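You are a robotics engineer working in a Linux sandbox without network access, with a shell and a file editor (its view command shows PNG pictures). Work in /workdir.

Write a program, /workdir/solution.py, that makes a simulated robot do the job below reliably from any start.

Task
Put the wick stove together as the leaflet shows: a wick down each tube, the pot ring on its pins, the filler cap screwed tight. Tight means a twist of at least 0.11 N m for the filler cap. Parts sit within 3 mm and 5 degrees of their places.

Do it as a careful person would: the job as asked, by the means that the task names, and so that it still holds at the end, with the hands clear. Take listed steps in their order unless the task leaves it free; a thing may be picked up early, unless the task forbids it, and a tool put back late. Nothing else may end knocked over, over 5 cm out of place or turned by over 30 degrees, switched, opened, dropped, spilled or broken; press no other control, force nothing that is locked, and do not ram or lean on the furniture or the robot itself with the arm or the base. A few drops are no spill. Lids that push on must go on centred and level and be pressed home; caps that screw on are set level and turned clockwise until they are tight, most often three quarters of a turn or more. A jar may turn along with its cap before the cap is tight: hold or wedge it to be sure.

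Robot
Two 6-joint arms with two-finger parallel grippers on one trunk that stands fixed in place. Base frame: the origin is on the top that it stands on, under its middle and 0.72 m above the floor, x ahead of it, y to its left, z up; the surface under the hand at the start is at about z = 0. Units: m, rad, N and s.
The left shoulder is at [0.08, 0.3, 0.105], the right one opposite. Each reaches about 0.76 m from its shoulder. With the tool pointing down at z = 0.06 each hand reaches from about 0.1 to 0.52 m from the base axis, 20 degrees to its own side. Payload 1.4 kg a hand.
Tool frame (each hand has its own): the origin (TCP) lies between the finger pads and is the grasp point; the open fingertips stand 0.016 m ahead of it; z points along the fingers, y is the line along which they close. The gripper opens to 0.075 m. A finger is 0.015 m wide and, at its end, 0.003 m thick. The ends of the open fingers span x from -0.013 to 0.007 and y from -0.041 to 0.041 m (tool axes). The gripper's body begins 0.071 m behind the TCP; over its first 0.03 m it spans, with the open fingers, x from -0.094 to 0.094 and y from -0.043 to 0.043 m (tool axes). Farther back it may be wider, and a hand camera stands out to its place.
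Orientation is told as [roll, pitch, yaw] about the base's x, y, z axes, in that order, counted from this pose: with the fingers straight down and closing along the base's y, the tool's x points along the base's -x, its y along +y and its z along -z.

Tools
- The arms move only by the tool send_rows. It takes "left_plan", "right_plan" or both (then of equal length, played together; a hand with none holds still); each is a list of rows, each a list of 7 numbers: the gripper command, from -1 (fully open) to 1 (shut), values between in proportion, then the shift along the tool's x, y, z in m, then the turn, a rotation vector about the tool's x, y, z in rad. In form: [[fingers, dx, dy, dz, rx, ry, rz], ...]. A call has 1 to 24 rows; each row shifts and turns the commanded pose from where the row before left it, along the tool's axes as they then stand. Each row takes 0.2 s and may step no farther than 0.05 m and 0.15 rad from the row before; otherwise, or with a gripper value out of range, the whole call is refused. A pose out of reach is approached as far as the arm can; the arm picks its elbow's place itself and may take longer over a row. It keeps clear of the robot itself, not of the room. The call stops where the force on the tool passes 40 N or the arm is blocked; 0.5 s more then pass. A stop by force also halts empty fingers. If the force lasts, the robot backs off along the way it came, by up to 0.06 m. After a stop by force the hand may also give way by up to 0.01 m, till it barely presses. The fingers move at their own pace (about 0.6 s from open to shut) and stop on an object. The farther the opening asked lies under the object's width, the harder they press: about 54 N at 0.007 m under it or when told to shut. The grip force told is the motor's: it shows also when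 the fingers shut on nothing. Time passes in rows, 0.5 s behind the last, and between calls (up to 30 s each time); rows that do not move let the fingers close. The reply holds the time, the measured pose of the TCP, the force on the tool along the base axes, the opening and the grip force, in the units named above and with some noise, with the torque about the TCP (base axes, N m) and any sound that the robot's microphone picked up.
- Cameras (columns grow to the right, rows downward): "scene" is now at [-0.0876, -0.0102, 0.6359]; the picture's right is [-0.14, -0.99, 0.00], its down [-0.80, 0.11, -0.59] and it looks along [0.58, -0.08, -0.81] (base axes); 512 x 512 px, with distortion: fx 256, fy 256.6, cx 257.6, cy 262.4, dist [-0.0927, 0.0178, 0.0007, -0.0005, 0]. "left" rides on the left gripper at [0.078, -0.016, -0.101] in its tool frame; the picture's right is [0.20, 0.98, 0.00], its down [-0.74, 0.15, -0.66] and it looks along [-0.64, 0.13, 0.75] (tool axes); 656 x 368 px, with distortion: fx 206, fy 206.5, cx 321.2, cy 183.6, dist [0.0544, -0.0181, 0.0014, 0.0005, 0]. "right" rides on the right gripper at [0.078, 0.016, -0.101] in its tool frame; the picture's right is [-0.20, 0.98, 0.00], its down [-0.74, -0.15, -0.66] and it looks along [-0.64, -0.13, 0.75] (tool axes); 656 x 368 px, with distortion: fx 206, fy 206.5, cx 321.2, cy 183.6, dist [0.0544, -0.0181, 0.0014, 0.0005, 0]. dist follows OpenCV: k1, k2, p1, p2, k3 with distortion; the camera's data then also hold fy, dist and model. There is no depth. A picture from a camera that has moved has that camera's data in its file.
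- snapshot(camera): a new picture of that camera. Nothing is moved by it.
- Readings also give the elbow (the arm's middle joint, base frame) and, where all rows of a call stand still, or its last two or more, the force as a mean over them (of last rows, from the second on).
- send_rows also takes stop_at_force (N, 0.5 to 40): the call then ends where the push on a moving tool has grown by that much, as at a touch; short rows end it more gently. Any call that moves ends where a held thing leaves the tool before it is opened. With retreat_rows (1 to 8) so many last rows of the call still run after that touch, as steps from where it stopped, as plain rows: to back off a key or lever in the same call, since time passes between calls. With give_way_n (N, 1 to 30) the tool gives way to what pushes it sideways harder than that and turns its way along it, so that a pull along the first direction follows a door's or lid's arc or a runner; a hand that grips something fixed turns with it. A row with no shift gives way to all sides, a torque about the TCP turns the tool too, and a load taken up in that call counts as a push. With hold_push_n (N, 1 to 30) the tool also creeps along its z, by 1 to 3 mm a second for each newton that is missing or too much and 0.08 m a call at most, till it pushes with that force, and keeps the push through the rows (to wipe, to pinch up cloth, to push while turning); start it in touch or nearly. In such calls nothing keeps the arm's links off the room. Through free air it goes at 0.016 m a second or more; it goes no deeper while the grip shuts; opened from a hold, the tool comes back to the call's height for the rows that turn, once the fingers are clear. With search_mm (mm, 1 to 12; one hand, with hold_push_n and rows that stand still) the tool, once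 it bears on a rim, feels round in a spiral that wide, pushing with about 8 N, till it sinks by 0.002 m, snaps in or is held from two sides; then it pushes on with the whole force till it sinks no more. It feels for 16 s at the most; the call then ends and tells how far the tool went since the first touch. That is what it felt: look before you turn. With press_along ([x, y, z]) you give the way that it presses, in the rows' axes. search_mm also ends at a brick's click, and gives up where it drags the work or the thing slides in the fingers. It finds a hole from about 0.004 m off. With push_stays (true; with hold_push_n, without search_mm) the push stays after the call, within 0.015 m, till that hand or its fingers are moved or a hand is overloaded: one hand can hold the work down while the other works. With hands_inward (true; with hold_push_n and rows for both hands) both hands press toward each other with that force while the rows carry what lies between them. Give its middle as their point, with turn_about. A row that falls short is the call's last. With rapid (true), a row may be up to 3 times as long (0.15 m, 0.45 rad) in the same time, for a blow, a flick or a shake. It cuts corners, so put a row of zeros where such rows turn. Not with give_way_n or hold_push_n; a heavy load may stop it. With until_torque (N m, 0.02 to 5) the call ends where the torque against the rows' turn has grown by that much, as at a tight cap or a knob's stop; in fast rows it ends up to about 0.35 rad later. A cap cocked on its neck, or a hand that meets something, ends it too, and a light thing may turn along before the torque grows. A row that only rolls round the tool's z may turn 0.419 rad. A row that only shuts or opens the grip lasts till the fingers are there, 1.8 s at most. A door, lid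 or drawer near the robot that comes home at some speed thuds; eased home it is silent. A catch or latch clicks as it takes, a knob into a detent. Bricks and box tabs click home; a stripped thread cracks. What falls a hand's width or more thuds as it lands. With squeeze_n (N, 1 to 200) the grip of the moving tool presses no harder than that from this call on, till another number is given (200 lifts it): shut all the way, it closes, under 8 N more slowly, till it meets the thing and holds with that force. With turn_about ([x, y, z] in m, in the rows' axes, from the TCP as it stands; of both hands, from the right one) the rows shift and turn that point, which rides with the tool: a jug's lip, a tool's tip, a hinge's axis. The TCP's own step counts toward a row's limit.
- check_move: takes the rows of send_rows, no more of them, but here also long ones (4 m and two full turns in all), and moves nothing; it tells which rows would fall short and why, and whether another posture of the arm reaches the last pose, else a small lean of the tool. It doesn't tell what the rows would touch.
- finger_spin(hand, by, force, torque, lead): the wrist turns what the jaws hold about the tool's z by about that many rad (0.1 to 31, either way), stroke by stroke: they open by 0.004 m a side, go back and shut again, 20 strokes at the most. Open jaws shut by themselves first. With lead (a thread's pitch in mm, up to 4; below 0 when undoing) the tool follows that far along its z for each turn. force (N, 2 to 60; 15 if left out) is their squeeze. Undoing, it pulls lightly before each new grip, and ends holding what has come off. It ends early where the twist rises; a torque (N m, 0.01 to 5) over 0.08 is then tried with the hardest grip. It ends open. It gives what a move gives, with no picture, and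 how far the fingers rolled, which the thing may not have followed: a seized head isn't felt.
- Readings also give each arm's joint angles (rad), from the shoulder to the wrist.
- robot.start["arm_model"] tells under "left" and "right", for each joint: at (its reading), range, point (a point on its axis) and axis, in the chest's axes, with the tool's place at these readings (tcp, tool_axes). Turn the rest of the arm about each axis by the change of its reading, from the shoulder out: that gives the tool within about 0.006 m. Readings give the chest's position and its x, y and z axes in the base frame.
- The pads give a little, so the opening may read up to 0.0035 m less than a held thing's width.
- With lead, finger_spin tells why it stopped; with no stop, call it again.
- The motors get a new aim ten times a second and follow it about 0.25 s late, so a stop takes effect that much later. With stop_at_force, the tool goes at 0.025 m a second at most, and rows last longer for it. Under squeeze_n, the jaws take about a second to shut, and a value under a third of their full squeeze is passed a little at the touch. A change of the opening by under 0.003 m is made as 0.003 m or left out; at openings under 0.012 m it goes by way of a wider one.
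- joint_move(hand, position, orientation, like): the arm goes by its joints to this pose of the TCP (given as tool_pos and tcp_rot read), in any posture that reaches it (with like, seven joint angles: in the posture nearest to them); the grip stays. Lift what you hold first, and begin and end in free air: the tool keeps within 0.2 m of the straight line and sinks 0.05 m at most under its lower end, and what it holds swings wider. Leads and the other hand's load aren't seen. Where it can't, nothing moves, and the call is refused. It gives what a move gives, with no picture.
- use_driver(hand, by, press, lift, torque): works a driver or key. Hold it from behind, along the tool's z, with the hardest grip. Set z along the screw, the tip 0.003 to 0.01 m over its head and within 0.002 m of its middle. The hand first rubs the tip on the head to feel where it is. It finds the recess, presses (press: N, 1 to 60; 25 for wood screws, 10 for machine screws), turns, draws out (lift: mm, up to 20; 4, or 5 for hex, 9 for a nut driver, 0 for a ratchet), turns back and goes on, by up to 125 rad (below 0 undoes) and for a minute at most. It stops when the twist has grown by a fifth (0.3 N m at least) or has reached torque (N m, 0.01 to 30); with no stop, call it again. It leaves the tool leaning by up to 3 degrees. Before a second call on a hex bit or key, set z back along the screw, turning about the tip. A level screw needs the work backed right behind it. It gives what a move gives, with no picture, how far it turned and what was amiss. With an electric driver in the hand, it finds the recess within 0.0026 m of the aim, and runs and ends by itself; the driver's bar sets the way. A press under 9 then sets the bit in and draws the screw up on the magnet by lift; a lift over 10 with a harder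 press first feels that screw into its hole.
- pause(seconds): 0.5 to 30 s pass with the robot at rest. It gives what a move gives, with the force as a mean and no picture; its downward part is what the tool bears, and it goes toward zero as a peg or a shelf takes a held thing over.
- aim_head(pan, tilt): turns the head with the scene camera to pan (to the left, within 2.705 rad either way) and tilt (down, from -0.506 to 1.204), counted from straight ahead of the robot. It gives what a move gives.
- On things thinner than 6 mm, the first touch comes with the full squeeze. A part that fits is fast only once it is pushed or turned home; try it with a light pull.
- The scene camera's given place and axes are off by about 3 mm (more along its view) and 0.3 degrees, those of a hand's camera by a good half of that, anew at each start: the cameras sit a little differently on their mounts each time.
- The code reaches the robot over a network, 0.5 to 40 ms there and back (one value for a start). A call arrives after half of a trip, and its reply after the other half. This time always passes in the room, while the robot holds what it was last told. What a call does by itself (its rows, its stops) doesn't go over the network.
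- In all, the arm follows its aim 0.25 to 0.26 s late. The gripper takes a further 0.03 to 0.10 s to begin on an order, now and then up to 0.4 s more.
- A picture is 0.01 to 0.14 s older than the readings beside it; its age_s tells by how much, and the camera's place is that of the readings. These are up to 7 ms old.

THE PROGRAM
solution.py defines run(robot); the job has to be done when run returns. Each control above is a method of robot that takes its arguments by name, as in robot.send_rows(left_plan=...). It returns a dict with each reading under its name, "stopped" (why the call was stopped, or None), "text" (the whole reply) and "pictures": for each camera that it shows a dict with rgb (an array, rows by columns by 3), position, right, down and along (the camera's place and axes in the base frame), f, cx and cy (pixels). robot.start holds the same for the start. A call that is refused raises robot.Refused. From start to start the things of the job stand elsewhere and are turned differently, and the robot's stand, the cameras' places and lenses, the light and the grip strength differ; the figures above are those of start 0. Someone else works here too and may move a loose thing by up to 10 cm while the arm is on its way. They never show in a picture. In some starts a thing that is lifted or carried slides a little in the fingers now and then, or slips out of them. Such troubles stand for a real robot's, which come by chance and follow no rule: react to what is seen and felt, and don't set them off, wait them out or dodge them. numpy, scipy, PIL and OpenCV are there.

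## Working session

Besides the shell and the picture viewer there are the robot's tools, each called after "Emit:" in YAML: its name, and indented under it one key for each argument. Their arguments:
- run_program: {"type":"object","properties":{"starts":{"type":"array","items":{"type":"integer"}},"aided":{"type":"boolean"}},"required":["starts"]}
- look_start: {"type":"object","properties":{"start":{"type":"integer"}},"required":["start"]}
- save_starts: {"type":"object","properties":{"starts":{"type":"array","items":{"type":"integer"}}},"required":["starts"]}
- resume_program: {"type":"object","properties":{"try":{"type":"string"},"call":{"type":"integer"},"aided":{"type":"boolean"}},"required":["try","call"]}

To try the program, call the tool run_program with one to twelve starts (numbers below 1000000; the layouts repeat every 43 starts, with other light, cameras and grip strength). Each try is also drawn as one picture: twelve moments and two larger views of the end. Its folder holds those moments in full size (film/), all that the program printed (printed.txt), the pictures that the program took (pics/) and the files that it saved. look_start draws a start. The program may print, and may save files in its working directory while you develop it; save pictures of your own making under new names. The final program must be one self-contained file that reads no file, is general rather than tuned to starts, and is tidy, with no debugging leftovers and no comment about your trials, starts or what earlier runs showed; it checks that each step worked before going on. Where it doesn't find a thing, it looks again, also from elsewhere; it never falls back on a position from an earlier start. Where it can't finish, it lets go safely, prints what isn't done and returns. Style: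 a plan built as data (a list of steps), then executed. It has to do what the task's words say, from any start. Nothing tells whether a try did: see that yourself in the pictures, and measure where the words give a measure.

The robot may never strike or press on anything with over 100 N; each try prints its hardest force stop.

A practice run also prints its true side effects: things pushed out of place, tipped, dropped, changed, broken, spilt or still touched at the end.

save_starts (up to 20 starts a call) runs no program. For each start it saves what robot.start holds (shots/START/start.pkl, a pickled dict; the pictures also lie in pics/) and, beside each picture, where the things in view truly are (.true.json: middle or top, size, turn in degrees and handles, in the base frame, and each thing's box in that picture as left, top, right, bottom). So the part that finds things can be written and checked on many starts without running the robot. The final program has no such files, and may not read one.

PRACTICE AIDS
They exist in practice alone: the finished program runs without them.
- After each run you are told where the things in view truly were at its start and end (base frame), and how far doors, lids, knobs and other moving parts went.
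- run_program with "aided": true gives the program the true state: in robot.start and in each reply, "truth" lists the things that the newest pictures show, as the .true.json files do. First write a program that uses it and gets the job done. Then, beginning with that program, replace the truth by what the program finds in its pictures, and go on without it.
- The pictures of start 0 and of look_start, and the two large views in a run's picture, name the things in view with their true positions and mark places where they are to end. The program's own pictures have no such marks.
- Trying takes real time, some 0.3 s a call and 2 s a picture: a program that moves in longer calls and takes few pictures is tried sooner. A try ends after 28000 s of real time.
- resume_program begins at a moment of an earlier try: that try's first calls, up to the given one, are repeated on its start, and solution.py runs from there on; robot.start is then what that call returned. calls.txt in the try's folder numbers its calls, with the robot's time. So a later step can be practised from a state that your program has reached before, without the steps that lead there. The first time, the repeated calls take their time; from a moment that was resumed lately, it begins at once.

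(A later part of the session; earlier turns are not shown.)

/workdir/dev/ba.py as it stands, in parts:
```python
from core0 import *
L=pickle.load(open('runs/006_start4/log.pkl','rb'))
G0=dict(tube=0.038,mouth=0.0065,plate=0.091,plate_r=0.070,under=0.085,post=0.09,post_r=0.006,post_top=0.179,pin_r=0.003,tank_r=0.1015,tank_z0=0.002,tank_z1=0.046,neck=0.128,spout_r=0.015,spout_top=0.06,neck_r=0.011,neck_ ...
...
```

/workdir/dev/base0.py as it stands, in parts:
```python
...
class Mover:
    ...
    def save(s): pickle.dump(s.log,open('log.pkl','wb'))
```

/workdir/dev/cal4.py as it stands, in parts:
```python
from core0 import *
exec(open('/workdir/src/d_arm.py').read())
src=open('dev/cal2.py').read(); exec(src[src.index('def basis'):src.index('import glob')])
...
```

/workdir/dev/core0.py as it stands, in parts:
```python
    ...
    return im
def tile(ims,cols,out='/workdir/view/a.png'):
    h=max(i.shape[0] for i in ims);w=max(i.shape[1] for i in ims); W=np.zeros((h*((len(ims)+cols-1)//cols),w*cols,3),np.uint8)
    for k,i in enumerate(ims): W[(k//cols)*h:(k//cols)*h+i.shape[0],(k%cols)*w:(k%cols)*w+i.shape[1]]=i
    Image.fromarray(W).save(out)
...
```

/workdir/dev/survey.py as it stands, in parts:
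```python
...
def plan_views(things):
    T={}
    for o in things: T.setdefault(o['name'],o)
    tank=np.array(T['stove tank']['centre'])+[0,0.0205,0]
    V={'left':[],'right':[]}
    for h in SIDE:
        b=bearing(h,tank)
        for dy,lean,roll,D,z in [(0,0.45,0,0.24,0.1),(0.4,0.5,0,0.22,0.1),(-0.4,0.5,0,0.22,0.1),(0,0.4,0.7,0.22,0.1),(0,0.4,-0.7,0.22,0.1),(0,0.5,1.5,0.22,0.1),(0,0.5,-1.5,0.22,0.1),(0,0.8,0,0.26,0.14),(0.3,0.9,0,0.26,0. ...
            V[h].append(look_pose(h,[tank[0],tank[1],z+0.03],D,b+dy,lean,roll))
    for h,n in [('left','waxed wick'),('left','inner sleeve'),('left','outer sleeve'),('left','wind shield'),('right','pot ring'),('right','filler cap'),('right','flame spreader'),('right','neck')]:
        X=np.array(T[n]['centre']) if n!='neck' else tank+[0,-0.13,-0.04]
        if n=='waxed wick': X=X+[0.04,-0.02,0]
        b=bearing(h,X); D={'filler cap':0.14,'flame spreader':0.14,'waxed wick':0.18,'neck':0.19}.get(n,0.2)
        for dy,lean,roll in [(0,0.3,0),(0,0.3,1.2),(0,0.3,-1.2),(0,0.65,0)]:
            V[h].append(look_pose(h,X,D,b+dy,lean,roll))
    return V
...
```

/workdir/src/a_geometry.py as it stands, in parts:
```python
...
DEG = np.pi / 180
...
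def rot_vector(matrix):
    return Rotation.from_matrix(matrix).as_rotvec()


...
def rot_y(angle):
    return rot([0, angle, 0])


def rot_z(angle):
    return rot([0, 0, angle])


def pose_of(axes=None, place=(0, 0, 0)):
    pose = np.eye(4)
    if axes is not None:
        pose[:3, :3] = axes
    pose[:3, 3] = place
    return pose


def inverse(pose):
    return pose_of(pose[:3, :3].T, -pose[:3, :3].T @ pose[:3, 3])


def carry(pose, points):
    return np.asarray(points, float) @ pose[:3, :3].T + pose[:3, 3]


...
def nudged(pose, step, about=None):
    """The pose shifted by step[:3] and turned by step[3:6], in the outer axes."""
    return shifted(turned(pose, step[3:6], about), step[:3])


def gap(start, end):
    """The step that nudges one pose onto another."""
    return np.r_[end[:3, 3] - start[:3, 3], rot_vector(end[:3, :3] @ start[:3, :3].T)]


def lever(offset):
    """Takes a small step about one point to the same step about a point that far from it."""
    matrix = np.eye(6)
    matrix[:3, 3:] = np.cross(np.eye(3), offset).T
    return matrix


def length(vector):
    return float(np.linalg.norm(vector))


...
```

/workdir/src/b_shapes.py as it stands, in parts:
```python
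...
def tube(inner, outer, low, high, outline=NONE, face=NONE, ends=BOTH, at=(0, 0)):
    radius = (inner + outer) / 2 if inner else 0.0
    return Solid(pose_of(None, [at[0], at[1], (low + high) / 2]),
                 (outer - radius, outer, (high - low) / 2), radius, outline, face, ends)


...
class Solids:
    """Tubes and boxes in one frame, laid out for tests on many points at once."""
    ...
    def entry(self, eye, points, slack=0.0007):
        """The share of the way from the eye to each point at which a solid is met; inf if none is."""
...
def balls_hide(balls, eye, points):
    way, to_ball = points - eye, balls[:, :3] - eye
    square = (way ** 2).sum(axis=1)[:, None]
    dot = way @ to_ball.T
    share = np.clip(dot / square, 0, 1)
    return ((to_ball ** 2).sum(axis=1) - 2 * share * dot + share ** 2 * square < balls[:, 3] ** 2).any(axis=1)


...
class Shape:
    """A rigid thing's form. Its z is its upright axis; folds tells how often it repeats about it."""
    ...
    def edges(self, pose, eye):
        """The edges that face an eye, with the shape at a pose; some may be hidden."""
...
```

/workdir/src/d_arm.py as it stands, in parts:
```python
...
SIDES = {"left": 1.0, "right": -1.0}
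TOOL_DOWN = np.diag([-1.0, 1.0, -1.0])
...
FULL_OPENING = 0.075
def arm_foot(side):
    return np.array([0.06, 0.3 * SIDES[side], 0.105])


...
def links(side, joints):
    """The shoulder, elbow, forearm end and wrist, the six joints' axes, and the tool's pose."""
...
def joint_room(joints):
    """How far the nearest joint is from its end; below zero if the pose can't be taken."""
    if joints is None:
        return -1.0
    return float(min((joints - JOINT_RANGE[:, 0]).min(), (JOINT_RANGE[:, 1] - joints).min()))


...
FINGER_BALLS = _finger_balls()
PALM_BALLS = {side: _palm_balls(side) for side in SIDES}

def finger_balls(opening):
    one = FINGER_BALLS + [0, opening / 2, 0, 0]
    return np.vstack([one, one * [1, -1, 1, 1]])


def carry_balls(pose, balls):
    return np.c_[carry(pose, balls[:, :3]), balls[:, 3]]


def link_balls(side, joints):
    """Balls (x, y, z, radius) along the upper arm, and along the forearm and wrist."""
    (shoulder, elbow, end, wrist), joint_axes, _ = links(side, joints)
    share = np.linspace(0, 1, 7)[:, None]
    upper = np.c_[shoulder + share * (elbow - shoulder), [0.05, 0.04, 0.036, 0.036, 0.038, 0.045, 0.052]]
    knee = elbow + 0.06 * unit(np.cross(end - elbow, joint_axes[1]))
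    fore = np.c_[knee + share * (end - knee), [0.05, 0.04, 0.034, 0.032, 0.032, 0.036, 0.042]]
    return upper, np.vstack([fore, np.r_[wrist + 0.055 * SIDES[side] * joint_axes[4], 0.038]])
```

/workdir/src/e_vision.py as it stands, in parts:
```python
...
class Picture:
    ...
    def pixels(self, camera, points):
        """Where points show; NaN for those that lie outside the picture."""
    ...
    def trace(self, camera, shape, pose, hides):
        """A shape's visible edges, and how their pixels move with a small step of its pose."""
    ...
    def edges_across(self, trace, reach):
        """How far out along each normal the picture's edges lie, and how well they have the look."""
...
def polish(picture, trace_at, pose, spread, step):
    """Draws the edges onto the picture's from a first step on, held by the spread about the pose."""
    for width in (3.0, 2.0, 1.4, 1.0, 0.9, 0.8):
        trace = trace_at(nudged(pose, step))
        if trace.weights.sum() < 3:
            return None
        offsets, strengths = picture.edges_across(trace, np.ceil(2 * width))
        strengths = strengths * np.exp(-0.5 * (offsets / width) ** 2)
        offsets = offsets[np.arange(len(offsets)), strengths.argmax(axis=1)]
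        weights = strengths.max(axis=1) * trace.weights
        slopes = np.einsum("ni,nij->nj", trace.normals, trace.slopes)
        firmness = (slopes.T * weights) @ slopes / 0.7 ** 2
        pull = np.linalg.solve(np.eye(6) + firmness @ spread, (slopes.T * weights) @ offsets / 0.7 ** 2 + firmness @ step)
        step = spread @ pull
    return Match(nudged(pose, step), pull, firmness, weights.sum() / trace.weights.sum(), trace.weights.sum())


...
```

```bash
cd /workdir; cat > src/f_belief.py <<'EOF'
# ======================================================================================
# Belief. The arms and cameras aren't quite where they are read, so one Kalman filter
# learns their errors together with the poses of the things.
# ======================================================================================


def doubt(shift, turn, lift=None, spin=None):
    """Standard deviations of a pose: mm sideways, degrees of tilt, mm upward, degrees about z."""
    return np.r_[1e-3 * np.array([shift, shift, shift if lift is None else lift]),
                 DEG * np.array([turn, turn, turn if spin is None else spin])]


SIGHTING_NOISE = np.diag(doubt(0.2, 0.12) ** 2)


class Belief:
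    def __init__(self):
        self.spread = np.zeros((0, 0))
        self.members = []

    def enrol(self, member, doubts):
        self.members.append(member)
        self.spread = block_diag(self.spread, np.diag(doubts ** 2))
        return slice(len(self.spread) - len(doubts), len(self.spread))

    def loosen(self, slot, doubts, keep=1.0):
        self.spread[slot] *= np.reshape(keep, (-1, 1))
        self.spread[:, slot] *= keep
        self.spread[slot, slot] += np.diag(doubts ** 2)

    def spread_of(self, slopes):
        return slopes @ self.spread @ slopes.T + SIGHTING_NOISE

    def learn(self, slopes, match):
        gain = self.spread @ slopes.T
        change = gain @ match.pull
        self.spread -= gain @ np.linalg.solve(np.eye(6) + match.firmness @ self.spread_of(slopes), match.firmness) @ gain.T
        self.spread = (self.spread + self.spread.T) / 2
        for member in self.members:
            member.correct(change[member.slot])


class Body:
    """Something with an uncertain pose that rides on a parent, or on the robot's base."""

    def __init__(self, belief, parent, pose, doubts):
        self.belief, self.parent, self.pose = belief, parent, pose
        self.slot = belief.enrol(self, doubts)

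    def parent_frame(self):
        return self.parent.frame() if self.parent else np.eye(4)

    def frame(self):
        return self.parent_frame() @ self.pose

    def sway(self, at):
        """How each error in the belief moves the body, as a step about a point."""
        slopes = self.parent.sway(at) if self.parent else np.zeros((6, len(self.belief.spread)))
        axes = self.parent_frame()[:3, :3]
        slopes[:, self.slot] += lever(at - self.frame()[:3, 3]) @ block_diag(axes, axes)
        return slopes

    def correct(self, step):
        self.pose = nudged(self.pose, step)

    def loosen(self, doubts):
        self.belief.loosen(self.slot, doubts)

    def put(self, parent, frame, doubts):
        """Forgets what was known, and takes the body to be at a frame."""
        self.parent = parent
        self.pose = inverse(self.parent_frame()) @ frame
        self.belief.loosen(self.slot, doubts, keep=0.0)

    def ride(self, parent):
        """Changes the parent and keeps what is known."""
        frame = self.frame()
        slopes = self.sway(frame[:3, 3]) - parent.sway(frame[:3, 3])
        self.parent, self.pose = parent, inverse(parent.frame()) @ frame
        back = parent.frame()[:3, :3].T
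        change = np.eye(len(self.belief.spread))
        change[self.slot] = block_diag(back, back) @ slopes
        self.belief.spread = change @ self.belief.spread @ change.T


class Thing(Body):
    def __init__(self, belief, name, shape):
        super().__init__(belief, None, np.eye(4), doubt(0, 0))
        self.name, self.shape, self.known = name, shape, False

    def middle(self):
        return carry(self.frame(), self.shape.middle)

    def hull(self):
        return carry(self.frame(), self.shape.hull)
EOF
cat > src/g_hand.py <<'EOF'
# ======================================================================================
# Driving an arm. Poses and joints here are the true ones, as far as the belief knows them.
# ======================================================================================

FOOT_DOUBT = doubt(12, 0.6, 6, 0.3)
OFFSET_DOUBT = np.array([1.0, 0.6, 0.6, 3.0, 3.0, 3.5]) * DEG
PLAY_DOUBT = np.array([0.12, 0.08, 0.1, 0.2, 0.2, 0.2]) * DEG
ROW_SHIFT, ROW_TURN, ROWS_A_CALL = 0.035, 0.12, 24


class Setback(Exception):
    """Something didn't go as meant; the step looks again and tries anew."""


def eased(count):
    """Shares of a way for its rows, so that it begins and ends slowly."""
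    ramp = np.minimum(np.minimum(np.arange(count + 2), np.arange(count + 2)[::-1]) * 0.4 + 0.3, 1)
    return np.cumsum(ramp) / ramp.sum()


class Arm:
    def __init__(self, robot, belief, side):
        self.robot, self.belief, self.side = robot, belief, side
        self.errors = np.zeros(18)
        self.slot = belief.enrol(self, np.r_[FOOT_DOUBT, OFFSET_DOUBT, PLAY_DOUBT])
        self.read(robot.start)
        self.aim, self.fingers, self.load = self.told, -1.0, None
        self.mount = inverse(self.told) @ Picture(robot.start["pictures"][side]).told
        self.camera = Body(belief, self, self.mount, doubt(1.8, 0.25))

    def read(self, reply):
        axes = Rotation.from_euler("xyz", reply[f"{self.side}_tcp_rot"]).as_matrix() @ TOOL_DOWN
        self.told = pose_of(axes, reply[f"{self.side}_tool_pos"])
        self.motors = np.delete(reply[f"{self.side}_joint angles"], 2)
        self.opening = reply[f"{self.side}_gripper_width"]
        self.correct(0.0)

    def correct(self, change):
        self.errors = self.errors + change
        self.foot = nudged(np.eye(4), self.errors[:6], arm_foot(self.side))
        self.offsets = self.errors[6:12] + self.errors[12:]
        self.joints = self.motors + self.offsets
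        self.tool = self.tool_at(self.joints) @ inverse(tool_at(self.side, self.motors)) @ self.told

    def frame(self):
        return self.tool

    def sway(self, at):
        (shoulder, elbow, end, wrist), axes, _ = links(self.side, self.joints)
        pivots = carry(self.foot, [arm_foot(self.side), shoulder, elbow, end, wrist, wrist])
        by_joints = np.c_[np.cross(axes, at - pivots), axes].T
        slopes = np.zeros((6, len(self.belief.spread)))
        slopes[:, self.slot] = np.c_[lever(at - pivots[0]), by_joints, by_joints]
        return slopes

    def tool_at(self, joints):
        return self.foot @ tool_at(self.side, joints)

    def joints_for(self, tool, room=0.02):
        """The joints for a tool pose, or None unless they all keep that much room."""
        joints = joints_for(self.side, inverse(self.foot) @ tool)
        return joints if joints is not None and self.room(joints) > room else None

    def room(self, joints):
        return joint_room(joints - self.offsets)

    def limb_balls(self, joints):
        return [carry_balls(self.foot, balls) for balls in link_balls(self.side, joints)]

    def balls(self, joints=None, opening=None):
        joints, tool = (self.joints, self.tool) if joints is None else (joints, self.tool_at(joints))
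        return np.vstack([carry_balls(tool, hand_balls(self.side, opening or self.opening)), *self.limb_balls(joints)])

    def send(self, aims, **options):
        """Leads the commanded pose through the aims, a row for each."""
        for first in range(0, len(aims), ROWS_A_CALL):
            rows, before = [], self.motors
            for aim in aims[first:first + ROWS_A_CALL]:
                step = inverse(self.aim) @ aim
                rows.append([float(value) for value in (self.fingers, *step[:3, 3], *rot_vector(step[:3, :3]))])
                self.aim = aim
            reply = self.robot.send_rows(**{f"{self.side}_plan": rows}, **options)
            self.read(reply)
            self.moved(np.abs(self.motors - before).max())
            if reply["stopped"] or length(gap(self.aim, self.told)[:3]) > 0.03:
                self.aim = self.told
                return reply["stopped"] or "fell behind"
        return None

    def moved(self, travel):
        keep = 0.92 * np.exp(-travel / 0.4)
        self.belief.loosen(self.slot, np.r_[min(travel, 1) * 0.02 * np.r_[FOOT_DOUBT, OFFSET_DOUBT],
                                            np.sqrt(1 - keep ** 2) * PLAY_DOUBT], np.r_[np.ones(12), np.full(6, keep)])
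        self.correct(np.r_[np.zeros(12), (keep - 1) * self.errors[12:]])

    def must(self, stopped):
        if stopped:
            raise Setback(f"the {self.side} arm stopped: {stopped}")

    def follow(self, path):
        """Goes along straight lines in joint space."""
        aims, start = [], joints_for(self.side, self.aim)
        for end in np.array(path) - self.offsets:
            poses = [tool_at(self.side, joints) for joints in np.linspace(start, end, 9)]
            steps = np.array([gap(*pair) for pair in zip(poses, poses[1:])])
            count = 8 * max(np.linalg.norm(steps[:, :3], axis=1).max() / ROW_SHIFT,
                            np.linalg.norm(steps[:, 3:], axis=1).max() / ROW_TURN)
            aims += [tool_at(self.side, start + share * (end - start)) for share in eased(int(np.ceil(count)))]
            start = end
        self.must(self.send(aims + aims[-1:]))

    def line_to(self, tool, pace=0.012):
        """Aims along a straight line to a tool pose, allowing for how the arm now trails its command."""
        joints = self.joints_for(tool, room=0.0)
        if joints is None:
            raise Setback(f"a pose is out of the {self.side} arm's reach")
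        step = gap(self.told, tool_at(self.side, joints - self.offsets))
        count = int(max(length(step[:3]) / pace, length(step[3:]) / (5 * pace)))
        return [nudged(self.aim, share * step) for share in eased(count)]

    def glide(self, tool, pace=0.012):
        self.must(self.send(self.line_to(tool, pace)))

    def settle(self, tool, within=0.0007):
        """Glides to a tool pose and takes up what the soft joints leave."""
        for _ in range(4):
            miss = gap(self.tool, tool)
            if length(miss[:3]) < within and length(miss[3:]) < 15 * within:
                return
            self.glide(tool)

    def open(self, opening):
        self.fingers = 1 - 2 * min(opening / FULL_OPENING, 1)
        self.send([self.aim] * 2)

    def shut(self, squeeze):
        self.fingers = 1.0
        self.send([self.aim] * 4, squeeze_n=squeeze)
EOF
python3 - <<'EOF'
s=open('/workdir/src/d_arm.py').read()
s=s.replace('''def finger_balls(opening):
    one = FINGER_BALLS + [0, opening / 2, 0, 0]
    return np.vstack([one, one * [1, -1, 1, 1]])
''','''def hand_balls(side, opening):
    """Balls (x, y, z, radius) that fill the fingers and the gripper's body, in the tool frame."""
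    finger = FINGER_BALLS + [0, opening / 2, 0, 0]
    return np.vstack([finger, finger * [1, -1, 1, 1], PALM_BALLS[side]])
''').replace('"""Balls (x, y, z, radius) along the upper arm','"""Balls along the upper arm')
s=s.replace('''    """How far the nearest joint is from its end; below zero if the pose can't be taken."""
    if joints is None:
        return -1.0
''','''    """How far the nearest joint is from its end; below zero if it is past it."""
''')
open('/workdir/src/d_arm.py','w').write(s)
EOF
cat > dev/lib.py <<'EOF'
import glob,sys,pickle,json,time
for f in sorted(glob.glob('/workdir/src/*.py')): exec(compile(open(f).read(),f,'exec'))
from PIL import Image
np.set_printoptions(precision=4,suppress=True,linewidth=220)
def draw(rgb,uv,scale=2,crop=None,col=(255,0,255),im=None):
    x0,y0,x1,y1=crop or (0,0,rgb.shape[1],rgb.shape[0])
    if im is None: im=cv2.resize(np.ascontiguousarray(rgb[y0:y1,x0:x1]),None,fx=scale,fy=scale,interpolation=cv2.INTER_CUBIC)
    for p in uv:
        u=(np.asarray(p)-[x0,y0]+0.5)*scale-0.5
        if np.abs(u).max()<1e4: cv2.circle(im,(int(round(u[0])),int(round(u[1]))),1,col,-1)
    return im
def label(im,t): cv2.putText(im,str(t),(3,14),0,0.5,(255,255,0),1); return im
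def tile(ims,cols,out='/workdir/view/a.png'):
    h=max(i.shape[0] for i in ims);w=max(i.shape[1] for i in ims); W=np.zeros((h*((len(ims)+cols-1)//cols),w*cols,3),np.uint8)
    for k,i in enumerate(ims): W[(k//cols)*h:(k//cols)*h+i.shape[0],(k%cols)*w:(k%cols)*w+i.shape[1]]=i
    Image.fromarray(W).save(out)
def mm(d): return f"{(d[:3]*1000).round(1)} {(d[3:]/DEG).round(2)}"
def around(uv,size,shape):
    c=(np.nanmin(uv,0)+np.nanmax(uv,0))/2; x=int(np.clip(c[0]-size/2,0,shape[1]-size)); y=int(np.clip(c[1]-size/2,0,shape[0]-size)); return (x,y,x+size,y+size)
EOF
cat > dev/t1.py <<'EOF'
from lib import *
class R: pass
robot=R(); robot.start=pickle.load(open('shots/4/start.pkl','rb'))
L=pickle.load(open('runs/006_start4/log.pkl','rb'))
B=Belief(); arms={h:Arm(robot,B,h) for h in SIDES}
T={}
def add(n,shape,pose,d,parent=None):
    t=Thing(B,n,shape); t.put(parent,pose,d); t.known=True; T[n]=t; return t
board=add('board',BOARD,pose_of(None,[0.36,0.07,0.015]),doubt(1,0.01,0.1,0.2))
add('stove',STOVE,pose_of(None,[0.315,0.08,0.015]),doubt(.1,0.01,0.1,0.1))
for k,p in enumerate(WICK_HOLES): add(f'wick{k}',WICK,board.frame()@pose_of(None,p),doubt(0.3,0.5,0.2,0),board)
add('inner',INNER_SLEEVE,pose_of(None,[0.496,0.229,0.015]),doubt(1,0.1,0.1,0))
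add('outer',OUTER_SLEEVE,pose_of(None,[0.274,0.387,0.015]),doubt(1,0.1,0.1,0))
add('shield',SHIELD,pose_of(rot_y(11*DEG),[0.537,0.406,0.0125]),doubt(2,2,1,0))
add('spreader',SPREADER,pose_of(None,[0.199,-0.176,0.015]),doubt(1,0.1,0.1,0))
add('cap',CAP,pose_of(None,[0.295,-0.297,0.015]),doubt(1,0.1,0.1,0))
add('ring',POT_RING,pose_of(None,[0.42,-0.236,0.027]),doubt(1,0.1,0.1,0.5))
ims=[]; keep=[]
for i,l in enumerate(L):
    h=l['cam']
    if h=='scene': continue
    a=arms[h]; q=a.motors
    for x in arms.values(): x.read(l['r'])
    a.moved(np.abs(q-a.motors).max()); pic=Picture(l['pic']); a.told=pic.told@inverse(a.mount); a.correct(0.)
    if i in(14,15,33,34): T['stove'].loosen(doubt(2,0,0,1))
    if i==19: T['outer'].loosen(doubt(40,0,0,0))
    s=f'{i} {h}'; t0=time.time(); uv=[]
    for n in ['stove']+[k for k in T if k!='stove']:
        t=T[n]; cam=a.camera.frame(); o=t.frame()[:3,3]; H=t.sway(o)-a.camera.sway(o)
        others=Solids([(x.frame(),x.shape.solids) for x in T.values() if x is not t]); balls=np.vstack([x.balls() for x in arms.values()]); balls=balls[np.linalg.norm(balls[:,:3]-cam[:3,3],axis=1)>balls[:,3]+0.012]+[0,0,0,0.002]
        hides=lambda P:(others.entry(cam[:3,3],P)<1)|balls_hide(balls,cam[:3,3],P)
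        m=fit(pic,cam,t.shape,t.frame(),B.spread_of(H),hides)
        if m is None: continue
        chi=m.pull@B.spread_of(H)@m.pull
        s+=f' {n}:{m.score:.2f}/{m.extent:.0f}/{chi:.0f}'
        if m.score>0.35 and m.extent>8: B.learn(H,m)
        own=Solids([(m.pose,t.shape.solids)]); uv+=list(pic.trace(cam,t.shape,m.pose,lambda P:hides(P)|(own.entry(cam[:3,3],P)<1)).pixels)
    print(s,f'{time.time()-t0:.1f}s'); keep.append((i,a.camera.frame(),{n:t.frame() for n,t in T.items()}))
    if i in (11,16,24,39,43,47): ims.append(draw(l['pic']['rgb'],uv,2,(100,0,540,220)))
tile(ims,2); pickle.dump(keep,open('dev/keep6.pkl','wb'))
for n,t in T.items(): print(n,t.frame()[:3,3],t.frame()[:3,2])
EOF
python3 dev/t1.py
```

```text
0 left stove:0.77/476/0 board:0.72/139/8 wick4:0.42/16/1 wick5:0.75/18/10 inner:0.58/120/1 shield:0.80/86/1 spreader:0.49/77/2 cap:0.93/19/0 ring:0.57/120/27 0.4s
1 left stove:0.79/432/2 board:0.66/147/6 wick0:0.30/19/2 wick1:0.26/19/0 wick2:0.68/19/10 wick3:0.86/18/9 wick4:0.68/17/5 wick5:0.71/16/0 inner:0.52/81/2 outer:0.49/15/4 shield:0.51/142/1 cap:0.89/33/2 ring:0.54/240/14 0.3s
2 left stove:0.78/441/1 board:0.67/107/5 inner:0.65/127/3 spreader:0.58/52/1 cap:0.91/14/1 ring:0.69/111/5 0.2s
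3 left stove:0.80/433/0 board:0.55/171/4 wick0:0.77/17/4 wick1:0.88/16/6 wick2:0.79/15/0 wick3:0.83/14/1 wick4:0.67/14/1 wick5:0.82/13/0 inner:0.53/27/0 outer:0.64/92/14 shield:0.54/126/1 ring:0.60/269/5 0.3s
4 left stove:0.77/383/1 board:0.72/107/3 inner:0.64/5/0 spreader:0.62/47/1 cap:0.84/5/0 ring:0.65/143/1 0.2s
5 left stove:0.81/403/1 board:0.71/143/1 wick1:0.84/6/0 wick5:0.66/7/0 inner:0.60/80/0 outer:0.70/124/3 shield:0.46/72/0 0.2s
6 left stove:0.78/414/1 board:0.72/104/1 spreader:0.71/22/0 cap:0.92/12/0 ring:0.80/129/2 0.2s
7 left stove:0.74/391/0 board:0.67/106/2 wick5:0.81/6/0 inner:0.57/123/1 shield:0.68/78/1 spreader:0.67/27/0 cap:0.90/19/0 ring:0.60/145/1 0.2s
8 left stove:0.81/351/0 board:0.53/84/3 wick2:0.75/11/2 wick3:0.77/13/0 wick4:0.63/22/1 wick5:0.72/21/1 inner:0.50/103/0 shield:0.49/146/3 cap:0.92/9/1 ring:0.54/214/1 0.3s
9 left stove:0.80/339/1 board:0.68/75/1 inner:0.56/109/1 spreader:0.60/57/0 cap:0.89/15/0 ring:0.59/135/1 0.2s
10 left stove:0.79/432/0 board:0.66/139/1 wick3:0.84/7/0 wick4:0.76/16/1 wick5:0.90/17/0 inner:0.54/107/0 shield:0.70/121/0 spreader:0.65/64/2 cap:0.87/16/0 ring:0.67/140/1 0.3s
11 left stove:0.65/175/5 board:0.46/93/54 wick0:0.67/23/10 wick1:0.77/23/6 wick2:0.86/22/8 wick3:0.89/22/4 wick4:0.70/20/1 wick5:0.92/20/1 inner:0.50/105/1 outer:0.72/129/13 shield:0.58/32/0 0.2s
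12 left board:0.52/125/3 wick0:0.72/19/5 wick1:0.73/16/3 wick2:0.82/18/2 wick3:0.83/19/3 wick4:0.74/19/0 wick5:0.88/20/4 inner:0.59/144/12 outer:0.55/159/8 shield:0.69/36/0 0.2s
13 left stove:0.61/207/18 board:0.50/100/9 wick1:0.69/24/4 wick2:0.82/9/3 wick3:0.81/24/0 wick4:0.86/24/3 wick5:0.88/22/0 inner:0.62/121/5 shield:0.80/85/1 spreader:0.48/31/3 cap:0.77/20/1 0.3s
14 left stove:0.69/216/6 board:0.50/72/10 wick0:0.75/37/10 wick1:0.78/34/3 wick2:0.62/25/4 wick3:0.73/27/4 wick4:0.60/18/5 wick5:0.88/18/3 inner:0.39/98/0 outer:0.62/126/7 shield:0.38/57/2 0.3s
15 left board:0.90/60/1 inner:0.72/142/5 shield:0.77/185/6 0.1s
16 left board:0.44/80/5 wick0:0.19/31/4 wick1:0.03/16/0 wick2:0.28/24/6 wick3:0.20/25/6 wick4:0.50/19/16 wick5:0.61/17/7 inner:0.61/147/1 outer:0.51/126/7 shield:0.81/119/12 0.2s
17 left stove:0.58/187/11 board:0.73/94/5 wick5:0.70/12/3 inner:0.71/147/8 spreader:0.34/22/1 cap:0.93/14/0 ring:0.66/11/0 0.3s
18 left board:0.74/59/1 inner:0.55/140/1 shield:0.61/170/2 0.1s
19 left stove:0.72/26/5 board:0.51/129/20 wick0:0.79/21/1 wick1:0.67/25/2 wick2:0.87/20/0 wick3:0.75/23/1 wick4:0.86/18/1 wick5:0.84/21/0 inner:0.45/125/3 outer:0.24/218/4 shield:0.47/53/1 0.3s
20 left board:0.78/53/0 outer:0.67/238/4 shield:0.61/124/5 0.1s
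21 left stove:0.70/155/6 board:0.65/186/12 wick0:0.87/16/0 wick2:0.91/15/1 wick3:0.72/15/0 wick4:0.68/14/0 wick5:0.93/14/0 inner:0.55/83/0 outer:0.70/224/3 shield:0.47/76/2 spreader:0.45/37/0 cap:0.80/12/0 ring:0.68/81/1 0.3s
22 left stove:0.74/21/1 board:0.59/114/8 wick0:0.72/27/8 wick1:0.57/30/2 wick2:0.58/20/1 wick3:0.84/25/2 wick4:0.90/16/0 wick5:0.89/22/1 inner:0.35/114/1 outer:0.58/171/1 shield:0.32/50/1 0.3s
23 left board:0.89/33/2 inner:0.36/7/4 shield:0.94/205/10 0.1s
24 left board:0.81/46/0 outer:0.55/120/8 shield:0.92/202/3 0.1s
25 left stove:0.70/55/2 board:0.66/67/2 wick4:0.55/10/1 wick5:0.77/8/0 inner:0.49/63/5 shield:0.93/202/81 ring:0.67/177/3 0.2s
26 left board:0.95/20/1 inner:0.53/34/1 shield:0.68/183/2 0.1s
27 right stove:0.82/367/4 board:0.65/145/7 wick0:0.56/11/0 wick1:0.61/12/0 wick2:0.66/11/0 wick3:0.73/11/0 wick4:0.00/4/0 wick5:0.67/11/1 inner:0.51/72/0 outer:0.57/74/0 shield:0.48/64/0 0.3s
28 right stove:0.82/369/2 board:0.60/103/2 wick0:0.60/10/0 wick1:0.53/11/0 wick2:0.06/5/0 wick3:0.01/5/0 wick4:0.74/10/0 wick5:0.48/11/0 inner:0.57/84/1 outer:0.54/63/0 shield:0.50/45/0 0.2s
29 right stove:0.78/371/2 board:0.59/148/5 wick0:0.63/14/2 wick1:0.79/15/1 wick2:0.68/13/0 wick3:0.78/13/0 wick4:0.59/12/0 wick5:0.70/12/0 inner:0.47/74/0 outer:0.59/149/1 shield:0.47/43/0 ring:0.40/88/1 0.2s
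30 right stove:0.83/354/1 board:0.69/112/0 wick0:0.50/10/0 wick1:0.54/11/0 wick2:0.88/6/0 wick4:0.49/10/0 wick5:0.53/10/0 inner:0.59/91/1 outer:0.53/69/0 shield:0.56/45/0 0.2s
31 right stove:0.73/406/2 board:0.52/133/14 wick0:0.66/14/3 wick1:0.70/14/1 wick2:0.66/13/1 wick3:0.58/13/0 wick4:0.61/11/0 wick5:0.00/5/0 inner:0.60/77/1 outer:0.65/166/2 shield:0.50/57/0 ring:0.44/171/1 0.2s
32 right stove:0.82/339/1 board:0.67/125/2 wick0:0.67/10/0 wick1:0.44/10/0 wick2:0.75/10/0 wick3:0.56/10/0 wick4:0.59/10/0 wick5:0.56/11/0 inner:0.76/91/3 outer:0.55/76/0 shield:0.64/113/0 0.2s
33 right stove:0.72/480/3 board:0.78/129/3 wick5:0.59/13/5 inner:0.58/96/2 shield:0.60/114/0 spreader:0.64/63/3 cap:0.89/31/1 ring:0.61/107/1 0.2s
34 right stove:0.85/287/1 board:0.61/103/1 wick0:0.69/13/0 wick1:0.55/14/0 wick2:0.71/12/0 wick3:0.80/13/0 wick4:0.85/6/0 wick5:0.61/7/0 inner:0.44/65/0 outer:0.52/100/3 shield:0.50/61/0 0.2s
35 right stove:0.87/264/0 board:0.70/70/0 wick0:0.63/12/0 wick1:0.52/14/0 wick2:0.88/12/0 wick4:0.50/12/1 wick5:0.58/10/0 inner:0.42/75/0 outer:0.46/59/1 shield:0.48/64/0 0.2s
36 right stove:0.83/275/2 board:0.58/68/0 wick0:0.78/13/1 wick1:0.68/9/0 wick2:0.60/14/0 wick3:0.64/15/0 wick4:0.54/12/0 wick5:0.62/14/0 inner:0.48/47/0 outer:0.46/117/0 shield:0.46/55/0 0.2s
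37 right stove:0.85/339/2 board:0.64/135/2 wick0:0.71/10/0 wick1:0.71/11/0 wick2:0.72/10/0 wick3:0.86/10/0 wick4:0.90/9/0 wick5:0.64/5/0 inner:0.53/66/0 outer:0.53/90/1 shield:0.45/58/0 0.2s
38 right stove:0.69/22/2 board:0.72/87/18 inner:0.31/13/0 ring:0.53/283/24 0.1s
39 right stove:0.65/157/22 board:0.61/91/1 inner:0.46/23/1 spreader:0.10/23/3 ring:0.59/276/18 0.2s
40 right board:0.77/65/0 cap:0.85/30/3 ring:0.54/321/1 0.2s
41 right stove:0.63/27/1 board:0.62/79/5 inner:0.29/44/0 ring:0.51/300/5 0.1s
42 right board:0.40/68/3 cap:0.87/37/4 ring:0.53/257/3 0.1s
43 right stove:0.70/69/2 board:0.66/116/22 spreader:0.73/93/8 cap:0.82/57/4 ring:0.53/271/8 0.3s
44 right board:0.90/53/8 cap:0.89/54/3 ring:0.49/231/6 0.1s
45 right board:0.42/77/3 cap:0.87/56/8 ring:0.51/254/3 0.1s
46 right stove:0.62/184/3 board:0.66/139/27 wick0:0.43/7/0 inner:0.16/8/0 outer:0.38/71/3 spreader:0.76/84/5 cap:0.85/57/2 ring:0.53/253/3 0.2s
47 right stove:0.63/208/6 board:0.36/99/2 inner:0.24/42/2 outer:0.03/6/0 spreader:0.71/84/2 ring:0.41/68/3 0.2s
48 right stove:0.44/65/4 board:0.54/87/7 spreader:0.67/83/3 cap:0.88/29/0 ring:0.55/158/1 0.2s
49 right stove:0.67/390/6 board:0.46/92/0 wick0:0.57/16/0 wick1:0.87/4/0 inner:0.34/55/0 outer:0.35/54/0 shield:0.39/68/0 cap:0.84/38/4 ring:0.55/289/1 0.3s
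50 right stove:0.75/293/3 board:0.63/120/2 wick0:0.51/11/8 wick1:0.54/19/0 wick2:0.63/15/0 wick3:0.62/18/0 wick4:0.55/16/0 wick5:0.66/16/0 inner:0.54/75/1 outer:0.59/64/0 shield:0.51/106/0 ring:0.51/216/1 0.3s
51 right stove:0.64/317/2 board:0.68/103/5 wick0:0.07/3/0 wick1:0.54/4/0 wick2:0.87/9/0 wick3:0.46/9/0 wick4:0.59/7/0 wick5:0.57/9/0 inner:0.47/66/1 outer:0.43/68/1 shield:0.47/57/0 0.3s
52 right board:0.80/81/1 spreader:0.54/20/1 cap:0.92/34/2 ring:0.65/264/2 0.1s
53 right stove:0.75/239/2 board:0.67/96/1 wick0:0.49/7/1 wick1:0.70/10/1 wick3:0.64/4/0 wick4:0.55/15/1 wick5:0.55/9/0 inner:0.52/66/1 outer:0.50/56/0 shield:0.46/103/0 ring:0.55/144/3 0.2s
board [0.3599 0.0713 0.0149] [-0.0001  0.0003  1.    ]
stove [0.3134 0.0816 0.0152] [-0.0001  0.      1.    ]
wick0 [0.2995 0.2961 0.0148] [-0.0024  0.0011  1.    ]
wick1 [0.2995 0.2562 0.0148] [-0.0019 -0.0017  1.    ]
wick2 [0.3395 0.2962 0.0148] [ 0.001  -0.0034  1.    ]
wick3 [0.3396 0.2561 0.0148] [ 0.0009 -0.002   1.    ]
wick4 [0.3798 0.2962 0.0148] [-0.0054  0.0031  1.    ]
wick5 [0.3796 0.2561 0.0148] [ 0.0002 -0.0022  1.    ]
inner [0.4971 0.2297 0.015 ] [0.0001 0.001  1.    ]
outer [0.3326 0.3913 0.0151] [-0.0008 -0.0033  1.    ]
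shield [0.5373 0.4076 0.0131] [ 0.1869 -0.0013  0.9824]
spreader [ 0.2    -0.1763  0.0151] [0.0008 0.0029 1.    ]
cap [ 0.2957 -0.2969  0.0149] [ 0.0009 -0.0007  1.    ]
ring [ 0.4207 -0.2447  0.0268] [ 0.0022 -0.0005  1.    ]
```

View /workdir/view/a.png

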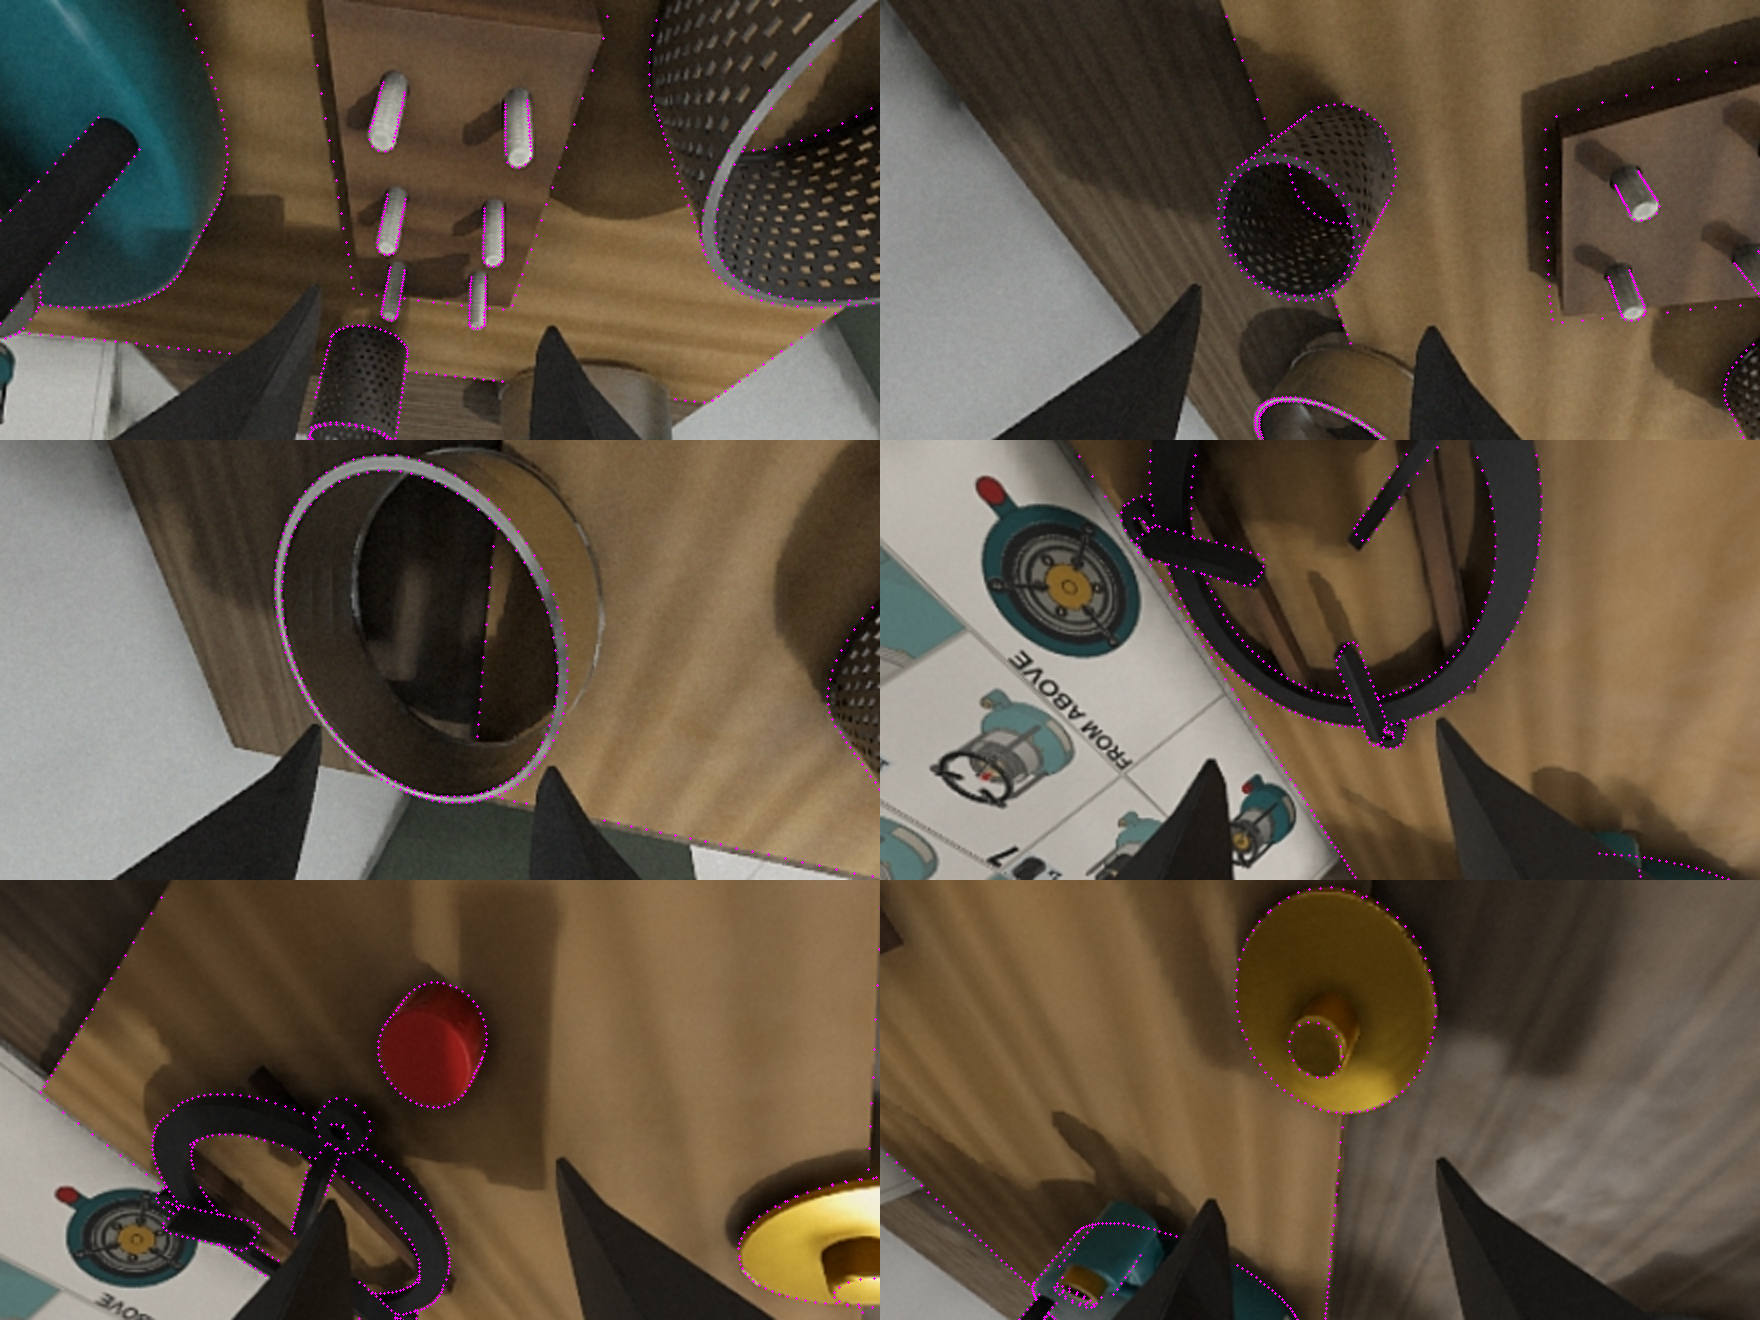

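```bash
cd /workdir; cat > dev/dims.py <<'EOF'
from lib import *
def refine(make,g,views,fixed=(),loose=doubt(0.7,0.3),whole=doubt(2,0.3,0.05,1),its=(3,2.5,2,1.5,1.2,1,0.9,0.8,0.8),ps=0.002):
    """views: (pic,cam,pose,hides)"""
    names=[k for k in g if k not in fixed]; g=dict(g); g0=dict(g); nv=len(views); n=6*nv+6+len(names); x=np.zeros(6*nv+6)
    for width in its:
        S=make(g); S2=[make({**g,k:g[k]+1e-7}) for k in names]; A=np.zeros((n,n)); b=np.zeros(n); tot=0; got=0
        for v,(pic,cam,pose,hides) in enumerate(views):
            P=nudged(pose,x[6*v:6*v+6]+x[-6:]); own=Solids([(P,S.solids)]); H=lambda p:hides(p)|(own.entry(cam[:3,3],p)<1)
            tr=pic.trace(cam,S,P,H)
            if len(tr.looks)<3: continue
            E=S.edges(P,cam[:3,3]); ar=pic.pixels(cam,E.points[:,None]+1e-4*np.eye(4,3,-1)); seen=~np.isnan(ar).any(axis=(1,2)); seen[seen]=~H(E.points[seen])
            off,st=pic.edges_across(tr,np.ceil(2*width)); st=st*np.exp(-0.5*(off/width)**2); r=off[np.arange(len(off)),st.argmax(1)]; w=st.max(1)*tr.weights
            sl=np.einsum('ni,nij->nj',tr.normals,tr.slopes); J=np.zeros((len(r),n)); J[:,6*v:6*v+6]=sl; J[:,6*nv:6*nv+6]=sl
            for k,s2 in enumerate(S2):
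                E2=s2.edges(P,cam[:3,3])
                if len(E2.points)==len(E.points): J[:,6*nv+6+k]=(sl[:,:3]*(E2.points-E.points)[seen]).sum(1)/1e-7
            A+=(J.T*w)@J/0.5; b+=(J.T*w)@r/0.5; tot+=tr.weights.sum(); got+=w.sum()
        pri=1/np.r_[np.tile(loose,nv),whole,[ps]*len(names)]**2; cur=np.r_[x,[g[k]-g0[k] for k in names]]
        d=np.linalg.solve(A+np.diag(pri),b-pri*cur); x+=d[:6*nv+6]
        for k,nm in enumerate(names): g[nm]+=d[6*nv+6+k]
    sd=np.sqrt(np.diag(np.linalg.inv(A+np.diag(pri))))[6*nv+6:]
    print(f'score {got/tot:.2f}',mm(x[-6:]),{k:f'{g[k]*1000:.2f}+-{s*1000:.2f}' for k,s in zip(names,sd)})
    return g,[nudged(v[2],x[6*i:6*i+6]+x[-6:]) for i,v in enumerate(views)]
def overlay(S,view,P,size=150,scale=3):
    pic,cam,_,hides=view; own=Solids([(P,S.solids)]); tr=pic.trace(cam,S,P,lambda p:hides(p)|(own.entry(cam[:3,3],p)<1))
    return draw(pic.raw,tr.pixels,scale,around(tr.pixels,size,pic.raw.shape))
EOF
cat > dev/t2.py <<'EOF'
from dims import *
L=pickle.load(open('runs/006_start4/log.pkl','rb')); keep={k[0]:k for k in pickle.load(open('dev/keep6.pkl','rb'))}
SH=dict(board=BOARD,stove=STOVE,inner=INNER_SLEEVE,outer=OUTER_SLEEVE,shield=SHIELD,spreader=SPREADER,cap=CAP,ring=POT_RING,**{f'wick{k}':WICK for k in range(6)})
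def views(n,idx):
    out=[]
    for i in idx:
        _,cam,T=keep[i]; pic=Picture(L[i]['pic']); pic.raw=L[i]['pic']['rgb']; h=L[i]['cam']; others=Solids([(T[k],SH[k].solids) for k in T if k!=n])
        tool=cam@inverse(pic.told)@pose_of(Rotation.from_euler('xyz',L[i]['r'][h+'_tcp_rot']).as_matrix()@TOOL_DOWN,L[i]['r'][h+'_tool_pos'])
        balls=carry_balls(tool,hand_balls(h,0.075)[:-6])+[0,0,0,0.002]
        out.append((pic,cam,T[n],lambda P,others=others,cam=cam,balls=balls:(others.entry(cam[:3,3],P)<1)|balls_hide(balls,cam[:3,3],P)))
    return out
ims=[]
def go(n,make,g,idx,show,size=150,**k):
    V=views(n,idx); print(n,end=' '); g,P=refine(make,g,V,**k)
    for i in show: ims.append(overlay(make(g),V[idx.index(i)],P[idx.index(i)],size,450/size))
go('inner',lambda g:Shape([tube(g['ri'],g['ro'],0,g['h'],GREY,PALE)]),dict(ri=0.027,ro=0.0295,h=0.075),[0,2,7,11,12,13,15,16,17,18,25],[15])
go('outer',lambda g:Shape([tube(g['ri'],g['ro'],0,g['h'],GREY,PALE)]),dict(ri=0.048,ro=0.051,h=0.08),[20,21,22,24,29,31,32],[21])
go('shield',lambda g:Shape([tube(g['ri'],g['ro'],0,g['h'],NONE,PALE),tube(g['ri'],g['rb'],0,g['hb'],GREY)]),dict(ri=0.0635,ro=0.067,h=0.055,rb=0.0675,hb=0.003),[15,16,18,20,23,24,25,26],[23,25],200,whole=doubt(2,1,1,0.1))
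go('cap',lambda g:Shape([tube(0,g['r'],0,g['h'],RED)],spacing=0.002),dict(r=0.015,h=0.017),[1,33,40,42,43,44,45,46,48,49,52],[45],75)
go('spreader',lambda g:Shape([tube(0,g['rs'],0,g['z0'],BRASS,ends=BOTTOM),tube(0,g['r'],g['z0'],g['z1'],BRASS),tube(0,g['rk'],g['z1'],g['h'],face=ANY,ends=TOP)],spacing=0.003),dict(rs=0.025,z0=0.006,z1=0.009,r=0.031,rk=0.008,h=0.025),[0,2,4,9,10,33,43,46,47,48],[46,43],112)
go('wick0',lambda g:Shape([tube(0,g['r'],0,g['h'],PALE)],spacing=0.002),dict(r=0.0036,h=0.058),[11,12,14,19,21,22],[14],75)
go('board',lambda g:Shape([box((-g['bx'],g['bx']),(-g['by'],g['by']),(-0.015,0),face=WOOD,ends=TOP),box((g['x0'],g['x1']),(g['y0'],g['y1']),(0,g['h']),DARK,ends=TOP)],spacing=0.008),dict(bx=0.165,by=0.44,x0=-0.0805,x1=0.0405,y0=0.165,y1=0.245,h=0.028),[1,3,8,11,12,13,14,16,19,21,22,27,29,31,33,36,38,40,44,46],[19,11],225)
go('ring',lambda g:Shape([tube(g['ri'],g['ro'],0,g['hb'],DARK)]+[tube(g['ei'],g['eo'],g['e0'],g['e1'],DARK,at=p) for p in POST_PLACES]+[box((g['f0'],g['f1']),(-g['ft'],g['ft']),(g['fz'],g['h']),DARK,axes=rot_z(b)) for b in POST_BEARINGS]),dict(ri=0.068,ro=0.082,hb=0.008,ei=0.004,eo=0.0095,e0=0,e1=0.008,f0=0.03,f1=0.082,ft=0.003,fz=0.008,h=0.024),[1,3,8,38,39,40,41,42,43,44,45,46,49,50,52],[38,40,43],225)
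tile(ims,4)
EOF
python3 dev/t2.py
```

```text
inner score 0.64 [-0.5  0.2 -0. ] [-0.06 -0.57 -0.  ] {'ri': '26.55+-0.07', 'ro': '29.05+-0.06', 'h': '76.07+-0.16'}
outer score 0.64 [-0.2 -0.3 -0. ] [ 0.04 -0.13 -0.01] {'ri': '47.81+-0.09', 'ro': '50.62+-0.09', 'h': '80.55+-0.16'}
shield score 0.72 [ 0.6  0.3 -0.6] [-0.13  0.06  0.  ] {'ri': '64.03+-0.16', 'ro': '67.30+-0.17', 'h': '55.09+-0.15', 'rb': '67.31+-0.18', 'hb': '4.82+-1.03'}
cap score 0.89 [-0.1  0.  -0. ] [0.2  0.07 0.  ] {'r': '14.85+-0.04', 'h': '17.00+-2.00'}
spreader score 0.69 [-0.1 -0.   0. ] [-0.49  0.4  -0.  ] {'rs': '25.65+-0.35', 'z0': '5.44+-0.32', 'z1': '9.25+-0.33', 'r': '30.91+-0.09', 'rk': '7.96+-0.07', 'h': '24.08+-0.30'}
wick0 score 0.90 [ 0.1 -0.1 -0. ] [-0.06 -0.04 -0.  ] {'r': '3.97+-0.05', 'h': '57.61+-0.59'}
board score 0.70 [ 0.2 -0.6 -0. ] [0.03 0.06 0.01] {'bx': '165.11+-0.19', 'by': '440.23+-0.32', 'x0': '-80.00+-0.31', 'x1': '40.15+-0.33', 'y0': '164.80+-0.38', 'y1': '245.12+-0.40', 'h': '27.82+-0.31'}
ring score 0.62 [ 0.1 -0.2  0. ] [-0.04 -0.09  0.06] {'ri': '67.90+-0.08', 'ro': '81.95+-0.07', 'hb': '6.95+-0.10', 'ei': '-3.49+-0.13', 'eo': '9.76+-0.08', 'e0': '-0.04+-0.15', 'e1': '7.04+-0.13', 'f0': '26.37+-0.10', 'f1': '79.65+-0.11', 'ft': '2.64+-0.05', 'fz': '7.40+-0.12', 'h': '23.65+-0.10'}
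```

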